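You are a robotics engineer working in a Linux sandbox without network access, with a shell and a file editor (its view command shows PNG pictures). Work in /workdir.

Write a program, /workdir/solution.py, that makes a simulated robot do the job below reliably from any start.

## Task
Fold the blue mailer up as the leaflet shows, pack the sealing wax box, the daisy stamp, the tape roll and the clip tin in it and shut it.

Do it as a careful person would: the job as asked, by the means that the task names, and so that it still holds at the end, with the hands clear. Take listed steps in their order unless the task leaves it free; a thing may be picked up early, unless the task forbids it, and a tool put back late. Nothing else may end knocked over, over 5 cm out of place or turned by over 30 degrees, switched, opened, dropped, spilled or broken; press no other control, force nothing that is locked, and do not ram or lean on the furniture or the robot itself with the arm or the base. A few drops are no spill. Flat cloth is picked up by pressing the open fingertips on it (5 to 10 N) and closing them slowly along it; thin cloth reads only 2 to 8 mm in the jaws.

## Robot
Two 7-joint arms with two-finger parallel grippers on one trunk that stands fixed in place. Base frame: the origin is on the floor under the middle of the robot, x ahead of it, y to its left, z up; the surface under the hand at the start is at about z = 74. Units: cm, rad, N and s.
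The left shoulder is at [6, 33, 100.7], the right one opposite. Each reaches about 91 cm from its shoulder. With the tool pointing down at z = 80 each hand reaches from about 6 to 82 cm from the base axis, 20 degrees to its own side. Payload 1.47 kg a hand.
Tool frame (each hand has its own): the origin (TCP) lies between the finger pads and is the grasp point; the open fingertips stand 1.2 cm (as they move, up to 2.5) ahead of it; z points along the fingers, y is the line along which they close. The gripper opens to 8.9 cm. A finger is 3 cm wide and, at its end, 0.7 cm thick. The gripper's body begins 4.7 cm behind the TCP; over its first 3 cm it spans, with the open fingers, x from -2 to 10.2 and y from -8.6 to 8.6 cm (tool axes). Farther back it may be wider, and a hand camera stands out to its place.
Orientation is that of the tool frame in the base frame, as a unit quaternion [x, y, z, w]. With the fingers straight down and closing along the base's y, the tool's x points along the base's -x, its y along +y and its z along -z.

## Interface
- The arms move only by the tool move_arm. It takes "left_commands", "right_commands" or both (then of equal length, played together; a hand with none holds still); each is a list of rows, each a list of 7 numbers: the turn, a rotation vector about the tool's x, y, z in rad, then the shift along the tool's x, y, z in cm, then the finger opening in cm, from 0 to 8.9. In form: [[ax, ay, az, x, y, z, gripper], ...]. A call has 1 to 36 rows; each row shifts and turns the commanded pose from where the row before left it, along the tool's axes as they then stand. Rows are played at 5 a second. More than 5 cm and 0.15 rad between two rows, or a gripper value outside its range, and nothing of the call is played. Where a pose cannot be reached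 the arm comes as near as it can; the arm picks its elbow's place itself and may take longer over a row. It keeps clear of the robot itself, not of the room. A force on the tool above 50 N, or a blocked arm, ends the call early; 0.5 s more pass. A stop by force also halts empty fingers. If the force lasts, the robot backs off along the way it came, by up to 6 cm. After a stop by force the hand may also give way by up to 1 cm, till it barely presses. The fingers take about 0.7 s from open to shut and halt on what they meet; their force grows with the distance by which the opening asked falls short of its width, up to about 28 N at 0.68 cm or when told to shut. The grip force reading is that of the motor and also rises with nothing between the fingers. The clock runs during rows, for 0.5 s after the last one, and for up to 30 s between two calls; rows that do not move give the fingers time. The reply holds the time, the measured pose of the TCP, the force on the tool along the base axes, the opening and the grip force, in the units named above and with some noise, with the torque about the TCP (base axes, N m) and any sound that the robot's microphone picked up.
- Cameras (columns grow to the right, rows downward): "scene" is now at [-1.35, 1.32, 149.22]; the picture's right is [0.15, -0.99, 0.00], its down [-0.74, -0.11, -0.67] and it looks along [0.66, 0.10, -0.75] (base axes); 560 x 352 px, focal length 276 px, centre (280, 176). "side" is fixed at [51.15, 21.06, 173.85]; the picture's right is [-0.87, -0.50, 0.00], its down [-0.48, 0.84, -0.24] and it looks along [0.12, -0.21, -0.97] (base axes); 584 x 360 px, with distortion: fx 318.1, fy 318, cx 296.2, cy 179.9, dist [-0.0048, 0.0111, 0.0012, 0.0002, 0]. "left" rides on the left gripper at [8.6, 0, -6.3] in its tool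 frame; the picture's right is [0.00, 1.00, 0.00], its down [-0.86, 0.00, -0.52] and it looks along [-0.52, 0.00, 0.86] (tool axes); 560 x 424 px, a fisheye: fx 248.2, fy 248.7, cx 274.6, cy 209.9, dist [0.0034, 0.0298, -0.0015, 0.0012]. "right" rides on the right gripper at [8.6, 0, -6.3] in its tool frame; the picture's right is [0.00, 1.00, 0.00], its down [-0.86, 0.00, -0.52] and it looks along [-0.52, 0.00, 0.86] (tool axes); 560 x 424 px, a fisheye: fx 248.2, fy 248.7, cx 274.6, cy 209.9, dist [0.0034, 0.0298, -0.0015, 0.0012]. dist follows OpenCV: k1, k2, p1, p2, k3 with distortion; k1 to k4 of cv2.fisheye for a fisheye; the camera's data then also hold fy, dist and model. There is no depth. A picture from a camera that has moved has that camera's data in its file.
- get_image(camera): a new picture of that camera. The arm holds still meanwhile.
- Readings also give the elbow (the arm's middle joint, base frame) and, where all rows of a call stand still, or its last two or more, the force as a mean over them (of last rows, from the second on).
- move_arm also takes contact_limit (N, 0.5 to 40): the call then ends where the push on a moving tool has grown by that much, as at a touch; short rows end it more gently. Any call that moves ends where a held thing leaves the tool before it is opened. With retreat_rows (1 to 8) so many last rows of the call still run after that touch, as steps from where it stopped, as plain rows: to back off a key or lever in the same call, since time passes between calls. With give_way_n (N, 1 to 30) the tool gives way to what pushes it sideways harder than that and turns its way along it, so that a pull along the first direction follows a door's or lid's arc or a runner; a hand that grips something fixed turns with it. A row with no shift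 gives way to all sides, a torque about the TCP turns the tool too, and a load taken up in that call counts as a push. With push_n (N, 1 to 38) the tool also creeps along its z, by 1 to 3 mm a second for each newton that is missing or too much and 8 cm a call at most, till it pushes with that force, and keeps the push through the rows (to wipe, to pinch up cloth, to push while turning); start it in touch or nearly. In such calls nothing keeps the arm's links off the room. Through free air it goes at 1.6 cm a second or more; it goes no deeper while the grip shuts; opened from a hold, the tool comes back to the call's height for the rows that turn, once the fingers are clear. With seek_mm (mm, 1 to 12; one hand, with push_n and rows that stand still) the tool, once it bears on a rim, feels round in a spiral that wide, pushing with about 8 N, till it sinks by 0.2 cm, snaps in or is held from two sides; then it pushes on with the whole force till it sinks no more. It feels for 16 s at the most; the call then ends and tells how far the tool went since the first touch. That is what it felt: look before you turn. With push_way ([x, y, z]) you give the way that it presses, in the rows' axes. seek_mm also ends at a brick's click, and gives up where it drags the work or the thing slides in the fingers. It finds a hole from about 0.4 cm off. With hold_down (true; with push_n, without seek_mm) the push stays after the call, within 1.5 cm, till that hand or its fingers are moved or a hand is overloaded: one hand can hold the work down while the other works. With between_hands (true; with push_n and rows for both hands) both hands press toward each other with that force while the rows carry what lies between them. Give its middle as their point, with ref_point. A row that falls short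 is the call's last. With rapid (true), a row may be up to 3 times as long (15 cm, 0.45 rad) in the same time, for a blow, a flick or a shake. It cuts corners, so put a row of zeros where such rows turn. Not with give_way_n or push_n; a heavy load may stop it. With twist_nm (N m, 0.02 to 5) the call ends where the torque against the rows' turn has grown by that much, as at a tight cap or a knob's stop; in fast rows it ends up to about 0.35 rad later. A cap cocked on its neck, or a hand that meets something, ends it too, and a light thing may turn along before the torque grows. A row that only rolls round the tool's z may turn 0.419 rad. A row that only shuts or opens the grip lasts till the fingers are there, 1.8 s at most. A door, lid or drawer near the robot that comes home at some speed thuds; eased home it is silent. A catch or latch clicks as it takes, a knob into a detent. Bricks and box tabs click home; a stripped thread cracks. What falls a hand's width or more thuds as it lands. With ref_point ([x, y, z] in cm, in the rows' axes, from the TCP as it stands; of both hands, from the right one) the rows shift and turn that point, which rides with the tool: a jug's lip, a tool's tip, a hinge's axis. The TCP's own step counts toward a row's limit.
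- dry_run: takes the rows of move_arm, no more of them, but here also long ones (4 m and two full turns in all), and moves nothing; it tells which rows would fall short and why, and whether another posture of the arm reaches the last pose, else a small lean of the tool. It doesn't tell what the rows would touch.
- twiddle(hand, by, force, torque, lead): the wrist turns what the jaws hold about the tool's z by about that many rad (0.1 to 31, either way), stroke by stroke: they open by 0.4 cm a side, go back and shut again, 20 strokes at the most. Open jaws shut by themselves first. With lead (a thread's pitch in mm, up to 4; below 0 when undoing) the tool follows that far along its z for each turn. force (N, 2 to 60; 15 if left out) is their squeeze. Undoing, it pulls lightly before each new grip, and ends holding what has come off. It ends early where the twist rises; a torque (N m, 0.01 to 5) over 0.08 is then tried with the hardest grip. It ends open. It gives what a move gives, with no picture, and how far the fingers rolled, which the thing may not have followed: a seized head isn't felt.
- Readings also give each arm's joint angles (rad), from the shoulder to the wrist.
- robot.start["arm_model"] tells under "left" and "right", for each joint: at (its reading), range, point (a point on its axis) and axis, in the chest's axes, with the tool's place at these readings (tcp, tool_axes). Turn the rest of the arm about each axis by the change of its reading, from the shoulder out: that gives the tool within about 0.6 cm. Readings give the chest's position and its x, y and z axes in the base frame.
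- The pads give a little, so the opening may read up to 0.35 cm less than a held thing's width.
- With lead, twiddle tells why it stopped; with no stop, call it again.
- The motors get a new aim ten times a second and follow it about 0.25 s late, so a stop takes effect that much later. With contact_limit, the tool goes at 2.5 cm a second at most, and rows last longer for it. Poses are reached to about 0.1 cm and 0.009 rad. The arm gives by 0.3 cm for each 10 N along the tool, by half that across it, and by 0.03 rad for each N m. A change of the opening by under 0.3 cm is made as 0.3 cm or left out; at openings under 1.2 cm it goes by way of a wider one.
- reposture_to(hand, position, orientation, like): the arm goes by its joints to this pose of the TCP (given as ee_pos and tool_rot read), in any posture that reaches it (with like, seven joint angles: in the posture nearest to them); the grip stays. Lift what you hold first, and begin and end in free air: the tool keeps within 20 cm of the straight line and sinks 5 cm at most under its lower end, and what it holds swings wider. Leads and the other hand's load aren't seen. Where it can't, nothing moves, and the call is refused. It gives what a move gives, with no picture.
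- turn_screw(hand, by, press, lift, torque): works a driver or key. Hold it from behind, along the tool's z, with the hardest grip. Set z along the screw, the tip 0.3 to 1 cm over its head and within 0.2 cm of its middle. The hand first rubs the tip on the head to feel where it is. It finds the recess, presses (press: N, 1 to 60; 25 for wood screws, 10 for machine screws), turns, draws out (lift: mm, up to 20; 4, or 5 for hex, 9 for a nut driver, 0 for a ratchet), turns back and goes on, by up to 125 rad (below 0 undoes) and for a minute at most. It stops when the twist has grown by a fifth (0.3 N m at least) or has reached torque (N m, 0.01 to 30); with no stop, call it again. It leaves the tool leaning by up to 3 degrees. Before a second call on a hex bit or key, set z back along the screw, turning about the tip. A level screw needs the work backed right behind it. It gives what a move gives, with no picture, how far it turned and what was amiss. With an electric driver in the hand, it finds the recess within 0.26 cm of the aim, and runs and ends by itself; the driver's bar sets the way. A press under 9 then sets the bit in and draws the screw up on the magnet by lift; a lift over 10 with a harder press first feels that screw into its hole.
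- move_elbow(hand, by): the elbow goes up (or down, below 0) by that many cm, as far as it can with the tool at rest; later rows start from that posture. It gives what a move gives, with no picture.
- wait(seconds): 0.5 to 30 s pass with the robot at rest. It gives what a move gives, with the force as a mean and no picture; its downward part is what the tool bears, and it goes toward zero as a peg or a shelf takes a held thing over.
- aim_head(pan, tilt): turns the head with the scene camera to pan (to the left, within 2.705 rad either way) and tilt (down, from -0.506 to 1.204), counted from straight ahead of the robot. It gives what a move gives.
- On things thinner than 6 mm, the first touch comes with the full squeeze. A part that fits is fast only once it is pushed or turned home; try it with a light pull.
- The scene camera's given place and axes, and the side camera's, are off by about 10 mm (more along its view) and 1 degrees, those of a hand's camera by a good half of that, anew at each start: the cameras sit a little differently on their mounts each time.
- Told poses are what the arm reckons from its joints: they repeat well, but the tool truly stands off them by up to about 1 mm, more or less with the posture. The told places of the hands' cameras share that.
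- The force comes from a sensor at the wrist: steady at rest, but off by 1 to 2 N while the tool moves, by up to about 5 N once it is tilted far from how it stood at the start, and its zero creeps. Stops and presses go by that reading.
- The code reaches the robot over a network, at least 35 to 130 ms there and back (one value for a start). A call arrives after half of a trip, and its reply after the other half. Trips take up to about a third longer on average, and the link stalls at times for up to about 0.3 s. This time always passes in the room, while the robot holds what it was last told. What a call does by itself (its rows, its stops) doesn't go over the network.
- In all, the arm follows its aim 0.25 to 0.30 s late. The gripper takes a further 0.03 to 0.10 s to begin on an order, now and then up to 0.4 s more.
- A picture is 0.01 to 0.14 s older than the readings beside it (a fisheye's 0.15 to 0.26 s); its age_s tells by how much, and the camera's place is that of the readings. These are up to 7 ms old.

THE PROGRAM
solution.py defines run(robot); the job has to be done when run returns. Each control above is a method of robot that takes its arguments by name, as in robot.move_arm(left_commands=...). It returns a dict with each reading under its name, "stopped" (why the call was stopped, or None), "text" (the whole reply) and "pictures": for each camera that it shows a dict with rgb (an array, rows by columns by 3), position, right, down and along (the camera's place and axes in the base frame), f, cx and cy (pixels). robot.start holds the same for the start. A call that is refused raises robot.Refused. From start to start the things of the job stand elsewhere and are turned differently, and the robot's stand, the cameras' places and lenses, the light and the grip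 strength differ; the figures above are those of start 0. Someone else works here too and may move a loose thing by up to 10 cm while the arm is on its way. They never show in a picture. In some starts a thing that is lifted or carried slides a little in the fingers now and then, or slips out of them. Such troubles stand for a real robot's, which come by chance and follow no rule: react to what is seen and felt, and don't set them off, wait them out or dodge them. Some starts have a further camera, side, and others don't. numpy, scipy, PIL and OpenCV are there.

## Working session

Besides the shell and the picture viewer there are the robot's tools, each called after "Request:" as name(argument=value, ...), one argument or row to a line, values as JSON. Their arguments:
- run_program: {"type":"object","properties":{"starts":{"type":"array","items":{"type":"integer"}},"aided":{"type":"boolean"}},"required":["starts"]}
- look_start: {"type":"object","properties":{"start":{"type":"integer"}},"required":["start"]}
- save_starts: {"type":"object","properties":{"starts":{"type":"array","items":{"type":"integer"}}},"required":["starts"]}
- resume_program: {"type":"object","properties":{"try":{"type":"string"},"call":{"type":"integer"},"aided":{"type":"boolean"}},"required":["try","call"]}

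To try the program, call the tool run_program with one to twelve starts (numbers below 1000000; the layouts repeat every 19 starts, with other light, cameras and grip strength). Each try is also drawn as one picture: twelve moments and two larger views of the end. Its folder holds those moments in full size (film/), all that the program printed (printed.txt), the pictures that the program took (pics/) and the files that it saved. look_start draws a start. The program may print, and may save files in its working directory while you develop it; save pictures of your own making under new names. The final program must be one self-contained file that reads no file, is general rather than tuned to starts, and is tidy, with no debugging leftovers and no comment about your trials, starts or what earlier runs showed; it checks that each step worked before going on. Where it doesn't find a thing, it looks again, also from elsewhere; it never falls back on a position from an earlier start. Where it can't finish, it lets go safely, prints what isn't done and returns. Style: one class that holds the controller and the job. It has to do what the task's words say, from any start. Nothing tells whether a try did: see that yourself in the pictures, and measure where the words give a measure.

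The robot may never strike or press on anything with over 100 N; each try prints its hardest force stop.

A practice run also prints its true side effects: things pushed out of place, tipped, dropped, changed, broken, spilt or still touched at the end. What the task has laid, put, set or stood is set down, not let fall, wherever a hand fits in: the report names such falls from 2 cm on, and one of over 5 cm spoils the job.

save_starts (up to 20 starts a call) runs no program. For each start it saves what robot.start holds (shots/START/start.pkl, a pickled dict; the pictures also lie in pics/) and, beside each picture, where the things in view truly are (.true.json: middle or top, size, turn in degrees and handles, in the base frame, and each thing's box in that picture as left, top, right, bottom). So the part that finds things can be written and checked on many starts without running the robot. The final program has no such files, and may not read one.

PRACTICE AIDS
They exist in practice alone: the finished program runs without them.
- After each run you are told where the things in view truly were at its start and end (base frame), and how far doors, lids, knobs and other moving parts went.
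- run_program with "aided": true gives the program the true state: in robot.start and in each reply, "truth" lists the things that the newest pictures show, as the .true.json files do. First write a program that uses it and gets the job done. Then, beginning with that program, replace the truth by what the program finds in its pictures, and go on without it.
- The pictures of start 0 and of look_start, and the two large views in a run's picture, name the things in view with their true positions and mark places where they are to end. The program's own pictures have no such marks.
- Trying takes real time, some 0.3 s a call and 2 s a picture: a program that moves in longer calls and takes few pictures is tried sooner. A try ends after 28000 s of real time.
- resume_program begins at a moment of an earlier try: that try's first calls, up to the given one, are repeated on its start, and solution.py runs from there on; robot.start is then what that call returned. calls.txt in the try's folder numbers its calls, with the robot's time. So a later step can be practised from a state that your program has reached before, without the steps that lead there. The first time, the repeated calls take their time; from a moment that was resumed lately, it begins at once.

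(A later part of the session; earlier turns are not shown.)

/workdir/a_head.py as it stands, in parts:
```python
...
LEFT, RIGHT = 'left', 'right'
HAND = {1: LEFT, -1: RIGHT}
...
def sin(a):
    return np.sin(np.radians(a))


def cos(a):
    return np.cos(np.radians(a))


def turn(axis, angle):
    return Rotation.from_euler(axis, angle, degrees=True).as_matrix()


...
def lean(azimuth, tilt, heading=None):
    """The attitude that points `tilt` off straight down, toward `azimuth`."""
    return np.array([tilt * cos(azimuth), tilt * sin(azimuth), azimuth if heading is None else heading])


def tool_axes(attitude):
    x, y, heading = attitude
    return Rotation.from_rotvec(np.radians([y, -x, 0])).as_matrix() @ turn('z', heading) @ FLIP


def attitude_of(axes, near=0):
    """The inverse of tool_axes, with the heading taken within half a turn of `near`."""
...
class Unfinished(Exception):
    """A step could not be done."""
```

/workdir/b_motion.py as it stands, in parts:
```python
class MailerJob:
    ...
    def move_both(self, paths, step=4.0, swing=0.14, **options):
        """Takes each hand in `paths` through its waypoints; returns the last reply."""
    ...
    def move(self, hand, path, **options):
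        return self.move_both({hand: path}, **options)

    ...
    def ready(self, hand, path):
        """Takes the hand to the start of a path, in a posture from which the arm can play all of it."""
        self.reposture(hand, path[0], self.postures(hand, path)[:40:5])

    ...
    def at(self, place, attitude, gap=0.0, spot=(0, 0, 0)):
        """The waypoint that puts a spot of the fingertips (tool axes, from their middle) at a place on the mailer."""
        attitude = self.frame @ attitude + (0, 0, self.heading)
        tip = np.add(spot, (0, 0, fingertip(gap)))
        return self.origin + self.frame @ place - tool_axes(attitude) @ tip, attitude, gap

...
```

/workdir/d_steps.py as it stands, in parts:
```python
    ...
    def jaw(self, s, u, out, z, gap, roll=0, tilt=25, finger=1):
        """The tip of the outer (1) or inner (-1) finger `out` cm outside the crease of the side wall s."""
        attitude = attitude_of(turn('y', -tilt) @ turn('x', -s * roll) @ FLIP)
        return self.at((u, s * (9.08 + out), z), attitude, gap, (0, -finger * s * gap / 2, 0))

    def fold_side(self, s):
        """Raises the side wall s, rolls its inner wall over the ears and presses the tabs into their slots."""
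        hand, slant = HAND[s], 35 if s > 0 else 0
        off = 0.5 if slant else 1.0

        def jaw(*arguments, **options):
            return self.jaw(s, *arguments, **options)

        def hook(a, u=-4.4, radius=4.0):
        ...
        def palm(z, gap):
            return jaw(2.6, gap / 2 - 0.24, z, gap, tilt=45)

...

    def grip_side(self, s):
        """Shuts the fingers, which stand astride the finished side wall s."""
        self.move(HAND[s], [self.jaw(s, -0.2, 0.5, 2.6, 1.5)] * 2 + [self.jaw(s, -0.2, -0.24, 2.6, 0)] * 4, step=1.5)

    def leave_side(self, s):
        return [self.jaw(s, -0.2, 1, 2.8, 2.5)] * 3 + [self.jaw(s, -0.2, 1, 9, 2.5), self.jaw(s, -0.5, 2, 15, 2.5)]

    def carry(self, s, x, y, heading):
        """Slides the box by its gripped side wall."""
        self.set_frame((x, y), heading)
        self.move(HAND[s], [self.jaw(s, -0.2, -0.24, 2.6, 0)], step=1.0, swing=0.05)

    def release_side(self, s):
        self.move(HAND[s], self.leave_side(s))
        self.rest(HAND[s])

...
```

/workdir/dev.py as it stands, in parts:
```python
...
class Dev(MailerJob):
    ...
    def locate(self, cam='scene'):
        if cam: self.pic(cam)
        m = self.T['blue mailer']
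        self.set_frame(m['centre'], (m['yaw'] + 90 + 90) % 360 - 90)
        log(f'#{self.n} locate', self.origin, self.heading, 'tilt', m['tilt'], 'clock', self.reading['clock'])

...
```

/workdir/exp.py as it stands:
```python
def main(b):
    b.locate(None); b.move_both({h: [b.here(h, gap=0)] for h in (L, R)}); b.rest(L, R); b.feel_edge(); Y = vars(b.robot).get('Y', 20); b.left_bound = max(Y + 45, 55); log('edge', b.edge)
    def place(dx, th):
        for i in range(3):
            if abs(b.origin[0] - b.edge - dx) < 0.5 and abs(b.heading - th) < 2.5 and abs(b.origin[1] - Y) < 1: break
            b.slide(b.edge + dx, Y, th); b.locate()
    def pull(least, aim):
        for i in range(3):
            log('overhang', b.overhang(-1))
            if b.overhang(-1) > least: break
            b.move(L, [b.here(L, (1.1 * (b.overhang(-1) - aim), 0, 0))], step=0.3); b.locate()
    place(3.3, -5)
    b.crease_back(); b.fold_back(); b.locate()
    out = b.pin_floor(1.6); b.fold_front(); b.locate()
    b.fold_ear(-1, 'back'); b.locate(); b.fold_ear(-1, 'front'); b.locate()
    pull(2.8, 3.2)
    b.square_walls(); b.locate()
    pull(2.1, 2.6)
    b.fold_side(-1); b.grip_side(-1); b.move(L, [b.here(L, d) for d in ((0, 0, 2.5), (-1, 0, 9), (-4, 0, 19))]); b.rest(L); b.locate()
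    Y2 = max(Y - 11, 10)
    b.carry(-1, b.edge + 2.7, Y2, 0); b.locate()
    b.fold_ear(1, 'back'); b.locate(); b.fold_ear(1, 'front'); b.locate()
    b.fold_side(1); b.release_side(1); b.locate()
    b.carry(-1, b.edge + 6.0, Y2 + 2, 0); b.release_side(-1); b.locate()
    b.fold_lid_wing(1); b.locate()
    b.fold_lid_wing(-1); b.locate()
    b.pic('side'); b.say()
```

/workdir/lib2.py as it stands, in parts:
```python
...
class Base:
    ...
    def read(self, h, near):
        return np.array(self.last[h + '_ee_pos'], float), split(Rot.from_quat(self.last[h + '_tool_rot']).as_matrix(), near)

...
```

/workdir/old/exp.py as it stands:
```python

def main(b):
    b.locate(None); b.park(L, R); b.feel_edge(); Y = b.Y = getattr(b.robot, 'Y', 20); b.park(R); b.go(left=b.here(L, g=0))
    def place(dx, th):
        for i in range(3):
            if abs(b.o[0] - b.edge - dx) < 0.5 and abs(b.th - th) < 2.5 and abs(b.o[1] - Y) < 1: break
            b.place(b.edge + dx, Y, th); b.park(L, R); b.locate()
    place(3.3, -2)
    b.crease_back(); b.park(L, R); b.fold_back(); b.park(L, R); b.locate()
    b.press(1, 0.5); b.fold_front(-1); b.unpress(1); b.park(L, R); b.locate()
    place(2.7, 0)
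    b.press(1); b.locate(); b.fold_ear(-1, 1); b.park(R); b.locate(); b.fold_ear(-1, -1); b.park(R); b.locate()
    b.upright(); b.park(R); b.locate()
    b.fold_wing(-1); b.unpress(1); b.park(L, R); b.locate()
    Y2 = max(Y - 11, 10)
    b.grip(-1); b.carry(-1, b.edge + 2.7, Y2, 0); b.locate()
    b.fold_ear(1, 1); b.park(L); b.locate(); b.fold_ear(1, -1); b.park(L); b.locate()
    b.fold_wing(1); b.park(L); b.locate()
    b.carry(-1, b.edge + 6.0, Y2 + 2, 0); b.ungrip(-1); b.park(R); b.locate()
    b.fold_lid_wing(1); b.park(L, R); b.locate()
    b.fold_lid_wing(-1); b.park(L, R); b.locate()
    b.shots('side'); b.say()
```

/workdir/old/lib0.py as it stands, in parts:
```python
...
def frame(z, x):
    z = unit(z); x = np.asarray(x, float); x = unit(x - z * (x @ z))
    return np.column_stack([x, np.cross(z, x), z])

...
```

```bash
cd /workdir && python3 - <<'E'
s=open('d_steps.py').read()
a=s.index("    def fold_side("); b=s.index("    def grip_side(")
s=s[:a]+'''    def palm(self, s, z, gap):
        """The fingers astride the side wall s, leaning so far that the palm reaches its top."""
        return self.jaw(s, 2.6, gap / 2 - 0.24, z, gap, tilt=45)

    def rolling(self, s):
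        """The path on which the inner finger curls the inner wall over while the outer one backs the wall."""
        return [self.jaw(s, -1.4, -1.6, 9, 4.5, 40, finger=-1), self.jaw(s, -0.2, 0.45, 5.3, 4.5, 40),
                self.jaw(s, -0.2, 0.45, 5, 4.5, 18), self.jaw(s, -0.2, 0.4, 4.2, 4), self.jaw(s, -0.2, 0.35, 3, 2.9),
                self.jaw(s, -0.2, 0.35, 2.2, 2.7)]

    def ready_for_side(self, s, start):
        self.ready(HAND[s], start + self.rolling(s) + [self.palm(s, 1.4, 0.6), *self.leave_side(s)])

    def raise_right_side(self):
        """Hooks the right side wall where it overhangs the table and stands it up."""
        def hook(a, u=-4.4, radius=4.0):
            return self.at((u, -9.08 - radius * cos(a) - sin(max(a, 0)), radius * sin(a)), lean(0, 35), 0, (1.5, 0, 0))

        under = [hook(50, -7.5, 12), hook(20, -7.5, 6), hook(-28, -7, 4.6)]
        up = [hook(a) for a in np.linspace(-20, 88, 14)]
        behind = [self.jaw(-1, -5.4, 1, 8.6, 0, 0, 35), self.jaw(-1, -5, 0.3, 9.3, 0, 40, 32)]
        self.ready_for_side(-1, under + up + behind)
        self.move(RIGHT, under)
        if self.move(RIGHT, [hook(-28, -4.4, 4.6)], step=0.7, contact_limit=6)['stopped']:
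            raise Unfinished('the finger did not get under the side wall')
        self.move(RIGHT, up)
        self.move(RIGHT, behind, step=1.0)

    def raise_left_side(self):
        """The right hand tips the box by its wall; the left finger gets under the far wing and stands it up."""
        def finger(out, z):
            return self.jaw(1, -1.4, out, z, 0, 40)

        def tipped(angle):
            place, attitude, gap = self.jaw(-1, -0.2, -0.24, 2.6, 0)
            edge, roll = self.origin + self.frame @ (0, -9.2, 0), self.frame @ turn('x', angle) @ self.frame.T
            return edge + roll @ (place - edge), attitude_of(roll @ tool_axes(attitude)), gap

        up = [finger(r * cos(a), r * sin(a)) for a, r in zip(np.linspace(24, 91, 12), np.linspace(10.3, 9.3, 12))]
        self.ready_for_side(1, [finger(13.5, 9), finger(13.5, 1.4), finger(9.9, 1.4)] + up)
        self.move_both({LEFT: [finger(13.5, 1.4)], RIGHT: [tipped(10)]}, step=2, swing=0.04)
        self.move(LEFT, [finger(9.9, 1.4)], step=1.0)
        self.move_both({LEFT: [finger(9.7, 3.2), up[0]], RIGHT: [tipped(9), tipped(0)]}, step=1.0, swing=0.04)
        self.move(LEFT, up)

    def roll_over(self, s):
        """Rolls the inner wall over the ears and presses its tabs into their slots until they click."""
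        hand = HAND[s]
        self.move(hand, self.rolling(s), step=0.8)
        self.move(hand, [self.jaw(s, -0.2, 0.3, z, gap) for z, gap in ((2.45, 2.2), (2.7, 1.75), (3, 1.3), (3, 1.3))])
        for depth in (1.4, 1.1, 0.9):
            self.move(hand, [self.palm(s, 2.9, 1.3)] * 2 + [self.palm(s, 2.9, 0.6)] * 4, step=1.0)
            heard = self.move(hand, [self.palm(s, depth, 0.6)] * 3, step=0.3)['text']
            heard += self.move(hand, [self.palm(s, depth, 1.3)] * 4 + [self.palm(s, 2.9, 1.3)])['text']
            if 'click' in heard:
                self.angles.update({f'{hand} {name}': 90 for name in ('wall', 'wall top', 'inner wall')})
                return
        raise Unfinished(f'the {hand} wall did not click home')

'''+s[b:]
open('d_steps.py','w').write(s)
e=open('exp.py').read()
e=e.replace("b.fold_side(-1);","b.raise_right_side(); b.roll_over(-1);").replace("Y2 = max(Y - 11, 10)","Y2 = Y - 11").replace("b.carry(-1, b.edge + 2.7, Y2, 0)","b.carry(-1, max(52, b.edge + 2.5), Y2, 0)")
e=e.replace("    b.fold_side(1); b.release_side(1); b.locate()\n    b.carry(-1, b.edge + 6.0, Y2 + 2, 0); b.release_side(-1)","    b.carry(-1, max(b.edge + 6.2, 56), Y2, 0); b.locate()\n    b.raise_left_side(); b.roll_over(1); b.release_side(1); b.locate()\n    b.carry(-1, max(b.edge + 4.5, 54), Y2, 0); b.release_side(-1)")
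open('exp.py','w').write(e)
E
./mk; python3 dry.py; python3 dry.py raise_ ready_for
```

```text
cost: miss room ease wall inner low other | in out




(52, 27) #24 fold_back ready l [0.5 0.3 -0.3 2.0 0.1 0.7 -1.5] off 0.0 cost [0.0 0.5 0.6 0.0 0.0 0.0 0.0 0.2 0.4]

cost: miss room ease wall inner low other | in out
(47.8, 20) #68 ready_for_side ready r [-0.1 0.4 1.2 2.3 -1.4 0.9 2.1] off 0.0 cost [0.0 0.0 0.1 0.0 0.0 0.0 0.0 0.4 0.3]
(47.8, 20) #98 ready_for_side ready l [0.0 0.2 -0.3 2.3 1.2 0.9 -1.4] off 0.0 cost [0.0 0.0 0.8 0.0 0.0 0.0 0.0 0.3 0.5]
(46, 12) #68 ready_for_side ready r [-0.4 -0.1 1.2 2.6 -1.1 0.4 1.9] off 0.0 cost [0.0 0.0 0.6 0.0 0.0 0.0 0.0 0.4 0.3]
(46, 12) #98 ready_for_side ready l [0.5 0.2 -0.5 2.4 1.4 0.8 -1.3] off 0.0 cost [0.0 0.0 0.5 0.0 0.0 0.0 0.0 0.3 0.5]
(46, 27) #68 ready_for_side ready r [0.2 0.6 1.0 2.1 -1.3 1.1 2.1] off 0.0 cost [0.0 0.0 0.0 0.0 0.0 0.0 0.0 0.4 0.3]
(46, 27) #98 ready_for_side ready l [-1.0 0.3 0.6 2.2 0.9 0.9 -1.3] off 0.0 cost [0.0 0.0 0.9 0.0 0.0 0.0 0.0 0.3 0.3]
(52, 16) #68 ready_for_side ready r [-0.3 0.4 1.2 2.3 -1.4 0.8 2.0] off 0.0 cost [0.0 0.0 0.4 0.0 0.0 0.0 0.0 0.5 0.3]
(52, 16) #98 ready_for_side ready l [-1.3 0.6 1.2 2.3 0.5 0.4 -0.9] off 0.0 cost [0.0 0.0 0.4 0.0 0.0 0.0 0.0 0.4 0.3]
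(52, 27) #68 ready_for_side ready r [0.1 0.7 1.0 2.0 -1.4 1.1 2.0] off 0.0 cost [0.0 0.0 0.1 0.0 0.0 0.0 0.0 0.4 0.3]
(52, 27) #98 ready_for_side ready l [-1.4 0.6 1.1 2.2 0.4 0.7 -1.0] off 0.0 cost [0.0 0.0 0.5 0.0 0.0 0.0 0.0 0.4 0.2]
(49, 24) #68 ready_for_side ready r [0.0 0.5 1.1 2.1 -1.4 1.0 2.1] off 0.0 cost [0.0 0.0 0.1 0.0 0.0 0.0 0.0 0.4 0.3]
(49, 24) #98 ready_for_side ready l [-1.2 0.4 0.9 2.3 0.8 0.7 -1.2] off 0.0 cost [0.0 0.0 0.9 0.0 0.0 0.0 0.0 0.3 0.3]
```

```bash
cd /workdir && ls && cat mk
```

```text
__pycache__
a_head.py
armmodel.py
b_motion.py
c_vision.py
cam.py
d_steps.py
dev.py
dry.py
exp.py
exp_main.py
fake.py
kin.py
lg
lib2.py
mk
model.py
mont.py
old
opt.py
pics
post.py
runs
shots
solution.py
start0
steps.py
tail.py
tmp
cd /workdir; cat a_head.py b_motion.py c_vision.py d_steps.py dev.py armmodel.py exp.py > solution.py; python3 -m py_compile solution.py
```

```bash
cd /workdir && cat a_head.py b_motion.py
```

```text
"""Folds the blue mailer, packs the four gifts into it and shuts it.

Places on the mailer are given in its own frame (u, v, z), in cm: the origin is the middle of its
floor on the table, u runs toward the lid and v to the left. Angles are in degrees. A tool attitude
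is a triple: the lean from straight down toward x and toward y, and the heading of the tool's x.
A waypoint is (TCP position, attitude, finger opening).
"""
import cv2
import numpy as np
from scipy.optimize import least_squares
from scipy.spatial import cKDTree
from scipy.spatial.transform import Rotation

LEFT, RIGHT = 'left', 'right'
HAND = {1: LEFT, -1: RIGHT}
DOWN, AHEAD = (0, 0, -1), (1, 0, 0)
FLIP = np.diag([1.0, -1.0, -1.0])
REST = {LEFT: ((42, 36, 104), (0, 0, 0), (-0.08, -0.4, 0, 2.25, 0, 1.29, -0.08)),
        RIGHT: ((45, -8, 104), (0, 0, 30), (0.57, -0.05, 0, 1.92, 0, 1.28, 0.05))}
# Spheres (x, y, z in the tool frame, radius) that cover a shut gripper and its camera.
GRIPPER = np.array([(0, 0, 1.2, 1.6), (0, 0, -2, 2), (0, 2.5, -6.5, 3), (0, -2.5, -6.5, 3), (9, 0, -8, 2),
                    (-4.5, 0, -11, 2.5), (0, 0, -13, 5.3)])


def sin(a):
    return np.sin(np.radians(a))


def cos(a):
    return np.cos(np.radians(a))


def turn(axis, angle):
    return Rotation.from_euler(axis, angle, degrees=True).as_matrix()


def unit(v):
    return np.asarray(v, float) / np.linalg.norm(v)


def fingertip(gap):
    """How far the fingertips stand ahead of the TCP at this opening."""
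    return np.sqrt(5.5 ** 2 - (gap / 2 - 0.9) ** 2) - 3.0


def lean(azimuth, tilt, heading=None):
    """The attitude that points `tilt` off straight down, toward `azimuth`."""
    return np.array([tilt * cos(azimuth), tilt * sin(azimuth), azimuth if heading is None else heading])


def tool_axes(attitude):
    x, y, heading = attitude
    return Rotation.from_rotvec(np.radians([y, -x, 0])).as_matrix() @ turn('z', heading) @ FLIP


def attitude_of(axes, near=0):
    """The inverse of tool_axes, with the heading taken within half a turn of `near`."""
    z = axes[:, 2]
    attitude = lean(np.degrees(np.arctan2(z[1], z[0])), np.degrees(np.arccos(np.clip(-z[2], -1, 1))), 0)
    x = (tool_axes(attitude) @ FLIP).T @ axes[:, 0]
    attitude[2] = (np.degrees(np.arctan2(x[1], x[0])) - near + 180) % 360 - 180 + near
    return attitude


def rectangle(u0, u1, v0, v1):
    return [(u0, v0), (u1, v0), (u1, v1), (u0, v1)]


def cut_out():
    """The panels of the blank: (parent, point on the crease, way out from it, outline when flat)."""
    tuck = [(21.8, 7.65), (24.6, 7.65), (26.2, 7), (26.9, 5.4)]
    ear = [(5.8, 8.84), (11, 8.84), (11, 11.2), (9.5, 13.8), (5.8, 13.8)]
    wing = [(11.35, 7.9), (11.6, 9), (12.3, 10.1), (13.3, 11.1), (14.6, 12), (16, 12.8), (19.75, 12.8), (21.4, 7.9)]
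    panels = {'floor': (None, (0, 0), (1, 0), rectangle(-5.6, 5.6, -9.08, 9.08)),
              'front': ('floor', (-5.6, 0), (-1, 0), rectangle(-11.2, -5.6, -8.84, 8.84)),
              'back': ('floor', (5.6, 0), (1, 0), rectangle(5.6, 11.2, -8.84, 8.84)),
              'lid': ('back', (11.2, 0), (1, 0), rectangle(11.2, 21.8, -8, 8)),
              'tuck': ('lid', (21.8, 0), (1, 0), tuck + [(u, -v) for u, v in tuck[::-1]])}
    for s, side in HAND.items():
        for name, parent, crease, outline in (
                ('front ear', 'front', 8.84, [(-u, v) for u, v in ear]),
                ('back ear', 'back', 8.84, ear),
                ('wall', 'floor', 9.08, rectangle(-5.55, 5.55, 9.08, 14.78)),
                ('wall top', side + ' wall', 14.78, rectangle(-5.4, 5.4, 14.78, 15.26)),
                ('inner wall', side + ' wall top', 15.26, [(-5.3, 15.26), (5.3, 15.26), (5, 20.7), (-5, 20.7)]),
                ('lid wing', 'lid', 7.9, wing)):
            panels[f'{side} {name}'] = (parent, (0, s * crease), (0, s), [(u, s * v) for u, v in outline])
    return panels


PANELS = cut_out()


def fold(angles):
    """Where each panel lies at these crease angles, as a 4 x 4 transform of the flat blank."""
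    frames = {}
    for name, (parent, point, way, _) in PANELS.items():
        own = np.eye(4)
        own[:3, :3] = Rotation.from_rotvec(np.radians(angles.get(name, 0)) * np.array([way[1], -way[0], 0])).as_matrix()
        own[:3, 3] = (*point, 0) - own[:3, :3] @ (*point, 0) + (0, 0, 0 if parent else 0.09)
        frames[name] = frames[parent] @ own if parent else own
    return frames


def on_panel(angles, name, u, v):
    """A point on the outside of a panel, and the way that a push there folds it."""
    frame = fold(angles)[name]
    return (frame @ (u, v, -0.09, 1))[:3], frame[:3, 2]


class Unfinished(Exception):
    """A step could not be done."""


class MailerJob:
    def __init__(self, robot):
        self.robot = robot
        self.reading = robot.start
        self.arms = robot.start['arm_model']
        self.chest = np.array(robot.start['chest position'])
        self.pose = {hand: self.measured_pose(hand, 0) for hand in (LEFT, RIGHT)}
        self.gap = {hand: min(8.9, robot.start[hand + '_finger_gap']) for hand in (LEFT, RIGHT)}
        self.random = np.random.default_rng(0)
        self.table = 74.0
        self.left_bound = 55.0
        self.angles = {}
        self.set_frame((60, 20), 0)

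    # ---- Moving the arms

    def call(self, name, **arguments):
        reply = getattr(self.robot, name)(**arguments)
        if 'left_ee_pos' in reply:
            self.reading = reply
        return reply

    def measured_pose(self, hand, near):
        axes = Rotation.from_quat(self.reading[hand + '_tool_rot']).as_matrix()
        return np.array(self.reading[hand + '_ee_pos'], float), attitude_of(axes, near)

    @staticmethod
    def subdivide(paths, step, swing):
        """Cuts paths that are played together into rows of at most `step` cm and `swing` rad."""
        rows = [[path[0]] for path in paths]
        for i in range(1, max(map(len, paths))):
            legs = [(row[-1], path[min(i, len(path) - 1)]) for row, path in zip(rows, paths)]
            size = max(max(np.linalg.norm(b[0] - a[0]) / step, np.radians(np.linalg.norm(b[1] - a[1])) / swing)
                       for a, b in legs)
            count = max(1, int(np.ceil(size - 1e-6)))
            for row, (a, b) in zip(rows, legs):
                row += [(a[0] + (b[0] - a[0]) * t, a[1] + (b[1] - a[1]) * t, b[2]) for t in np.arange(1, count + 1) / count]
        return rows

    def move_both(self, paths, step=4.0, swing=0.14, **options):
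        """Takes each hand in `paths` through its waypoints; returns the last reply."""
        dense = dict(zip(paths, self.subdivide([[self.here(hand), *path] for hand, path in paths.items()], step, swing)))
        for first in range(0, max(map(len, dense.values())) - 1, 36):
            commands = {}
            for hand, points in dense.items():
                part = points[first:first + 37]
                commands[hand + '_commands'] = rows = []
                for (p, a, _), (q, b, gap) in zip(part, part[1:]):
                    back = tool_axes(a).T
                    rows.append([float(x) for x in (*Rotation.from_matrix(back @ tool_axes(b)).as_rotvec(), *back @ (q - p), gap)])
            reply = self.call('move_arm', **commands, **options)
            short = 'short' in reply['text']
            if reply['stopped'] or short:
                break
        for hand, points in dense.items():
            place, attitude, self.gap[hand] = points[-1]
            got = self.measured_pose(hand, (self.pose[hand][1][2] + attitude[2]) / 2)
            astray = np.linalg.norm(got[0] - place) > 0.45 or np.linalg.norm(got[1] - attitude) > 2.5
            free = np.linalg.norm(reply[hand + '_wrist_force']) < 3
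            self.pose[hand] = got if reply['stopped'] or short or (free and astray) else (place, attitude)
        if short or (reply['stopped'] and 'contact_limit' not in options):
            raise Unfinished('an arm was stopped or fell short')
        return reply

    def move(self, hand, path, **options):
        return self.move_both({hand: path}, **options)

    def here(self, hand, shift=(0, 0, 0), gap=None):
        place, attitude = self.pose[hand]
        return place + shift, attitude, self.gap[hand] if gap is None else gap

    def chain(self, hand, joints):
        """TCP, tool axes, joint points and joint axes for each row of joint angles."""
        arm = self.arms[hand]
        axes, shift = np.tile(np.eye(3), (len(joints), 1, 1)), np.tile(self.chest, (len(joints), 1))
        points, shafts = [], []
        for i in range(7):
            points.append(axes @ arm['point'][i] + shift)
            shafts.append(axes @ unit(arm['axis'][i]))
            own = Rotation.from_rotvec(shafts[i] * (joints[:, i:i + 1] - arm['at'][i])).as_matrix()
            axes, shift = own @ axes, np.einsum('nij,nj->ni', own, shift - points[i]) + points[i]
        return axes @ arm['tcp'] + shift, axes @ np.transpose(arm['tool_axes']), np.stack(points, 1), np.stack(shafts, 1)

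    def follow(self, hand, joints, waypoint, rounds):
        """Brings each row of joint angles to a waypoint by least joint motion, as the arm does."""
        low, high = np.transpose(self.arms[hand]['range'])
        goal = tool_axes(waypoint[1])
        for _ in range(rounds):
            tcp, axes, points, shafts = self.chain(hand, joints)
            miss = np.c_[(waypoint[0] - tcp) / 30, Rotation.from_matrix(goal @ axes.transpose(0, 2, 1)).as_rotvec()]
            slope = np.concatenate([np.cross(shafts, tcp[:, None] - points) / 30, shafts], 2)
            room = np.minimum(joints - low, high - joints)
            eased = slope * np.clip(room / 0.4, 0.05, 1)[..., None]
            change = (eased @ np.linalg.solve(slope.transpose(0, 2, 1) @ eased + 2e-3 * np.eye(6), miss[..., None]))[..., 0]
            joints = np.clip(joints + change / np.maximum(1, np.abs(change).max(1, keepdims=True) / 0.3), low, high)
        ease = np.linalg.svd(slope, compute_uv=False)[:, -1]
        return joints, 30 * np.linalg.norm(miss, axis=1), room.min(1), ease, points

    def swing_cost(self, hand, start, end):
        """How near a joint-space move comes to the mailer and the table, and how far it bows out."""
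        card = cKDTree(self.card_points())
        ends = [self.chain(hand, joints)[0] for joints in (start, end)]
        cost = np.zeros(len(start))
        for t in np.linspace(0, 1, 12):
            tcp, axes, _, _ = self.chain(hand, start + (end - start) * t)
            balls = tcp[:, None] + GRIPPER[:, :3] @ axes.transpose(0, 2, 1)
            clear = (np.minimum(card.query(balls)[0], balls[..., 2] - self.table - 2) - GRIPPER[:, 3]).min(1)
            bow = np.linalg.norm(tcp - ends[0] - (ends[1] - ends[0]) * t, axis=1)
            cost = np.maximum(cost, 0.6 * np.maximum(0, 3 - clear) + 0.3 * np.maximum(0, bow - 14) + 0.02 * bow)
        return cost + 0.1 * np.linalg.norm(end - start, axis=1)

    def postures(self, hand, path):
        """Joint angles for the first waypoint, best first for playing the whole path and leaving again."""
        rest = np.array(REST[hand][2])
        seeds = rest + self.random.normal(size=(200, 7)) * (0.7, 0.5, 0.7, 0.3, 0.9, 0.3, 0.9)
        seeds[::3, 5] -= 2.1
        first = joints = self.follow(hand, seeds, path[0], 40)[0]
        side, cost = (1 if hand == LEFT else -1), np.zeros((7, len(seeds)))
        other = self.chain(HAND[-side], np.array([self.reading[HAND[-side] + '_joint angles']]))[2][0]
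        other = cKDTree(np.r_[np.linspace(other[3], other[4], 8), other[6:]])
        for waypoint in self.subdivide([path], 2.5, 0.09)[0]:
            joints, miss, room, ease, points = self.follow(hand, joints, waypoint, 3)
            elbow = points[:, 3]
            cost = np.maximum(cost, [3 * (miss - 0.1), 3 * (0.5 - room), 12 * (0.17 - ease),
                                     0.3 * (points[..., 1].max(1) + 7 - self.left_bound),
                                     0.1 * (14 - side * elbow[:, 1]), 0.1 * (self.table + 24 - elbow[:, 2]),
                                     0.2 * (20 - other.query(np.linspace(elbow, points[:, 4], 4))[0].min(0))])
        now, rests = (np.tile(q, (len(seeds), 1)) for q in (self.reading[hand + '_joint angles'], rest))
        cost = np.r_[cost, [self.swing_cost(hand, now, first), self.swing_cost(hand, joints, rests)]]
        order = np.argsort(cost.sum(0))
        self.plan_note = cost[:, order[0]]
        return first[order]

    def reposture(self, hand, waypoint, postures):
        place, attitude = waypoint[:2]
        for joints in postures:
            try:
                self.call('reposture_to', hand=hand, position=[float(x) for x in place], like=[float(x) for x in joints],
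                          orientation=[float(x) for x in Rotation.from_matrix(tool_axes(attitude)).as_quat()])
            except self.robot.Refused:
                continue
            self.pose[hand] = self.measured_pose(hand, attitude[2])
            return
        raise Unfinished(f'the {hand} arm found no way to its next place')

    def ready(self, hand, path):
        """Takes the hand to the start of a path, in a posture from which the arm can play all of it."""
        self.reposture(hand, path[0], self.postures(hand, path)[:40:5])

    def rest(self, *hands):
        for hand in hands:
            self.reposture(hand, REST[hand], [REST[hand][2]] * 4)

    # ---- The mailer's frame

    def set_frame(self, middle, heading):
        self.origin = np.array([middle[0], middle[1], self.table])
        self.heading = heading
        self.frame = turn('z', heading)

    def card_points(self):
        """Points about 1 cm apart on all panels, in the base frame."""
        points = []
        for name, frame in fold(self.angles).items():
            outline = np.array(PANELS[name][3])
            u, v = np.meshgrid(*(np.linspace(a, b, int(b - a) + 2) for a, b in zip(outline.min(0), outline.max(0))))
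            points.append(np.c_[u.ravel(), v.ravel()] @ frame[:3, :2].T + frame[:3, 3])
        return np.concatenate(points) @ self.frame.T + self.origin

    def at(self, place, attitude, gap=0.0, spot=(0, 0, 0)):
        """The waypoint that puts a spot of the fingertips (tool axes, from their middle) at a place on the mailer."""
        attitude = self.frame @ attitude + (0, 0, self.heading)
        tip = np.add(spot, (0, 0, fingertip(gap)))
        return self.origin + self.frame @ place - tool_axes(attitude) @ tip, attitude, gap

    def touch(self, place, attitude, way=DOWN):
        """The waypoint that puts the corner of the shut fingertips that is foremost along `way` at a place."""
        x, y, _ = tool_axes(attitude).T @ unit(way)
        return self.at(place, attitude, 0.0, (1.5 * np.tanh(8 * x), 0.45 * np.tanh(4 * y), 0))
```

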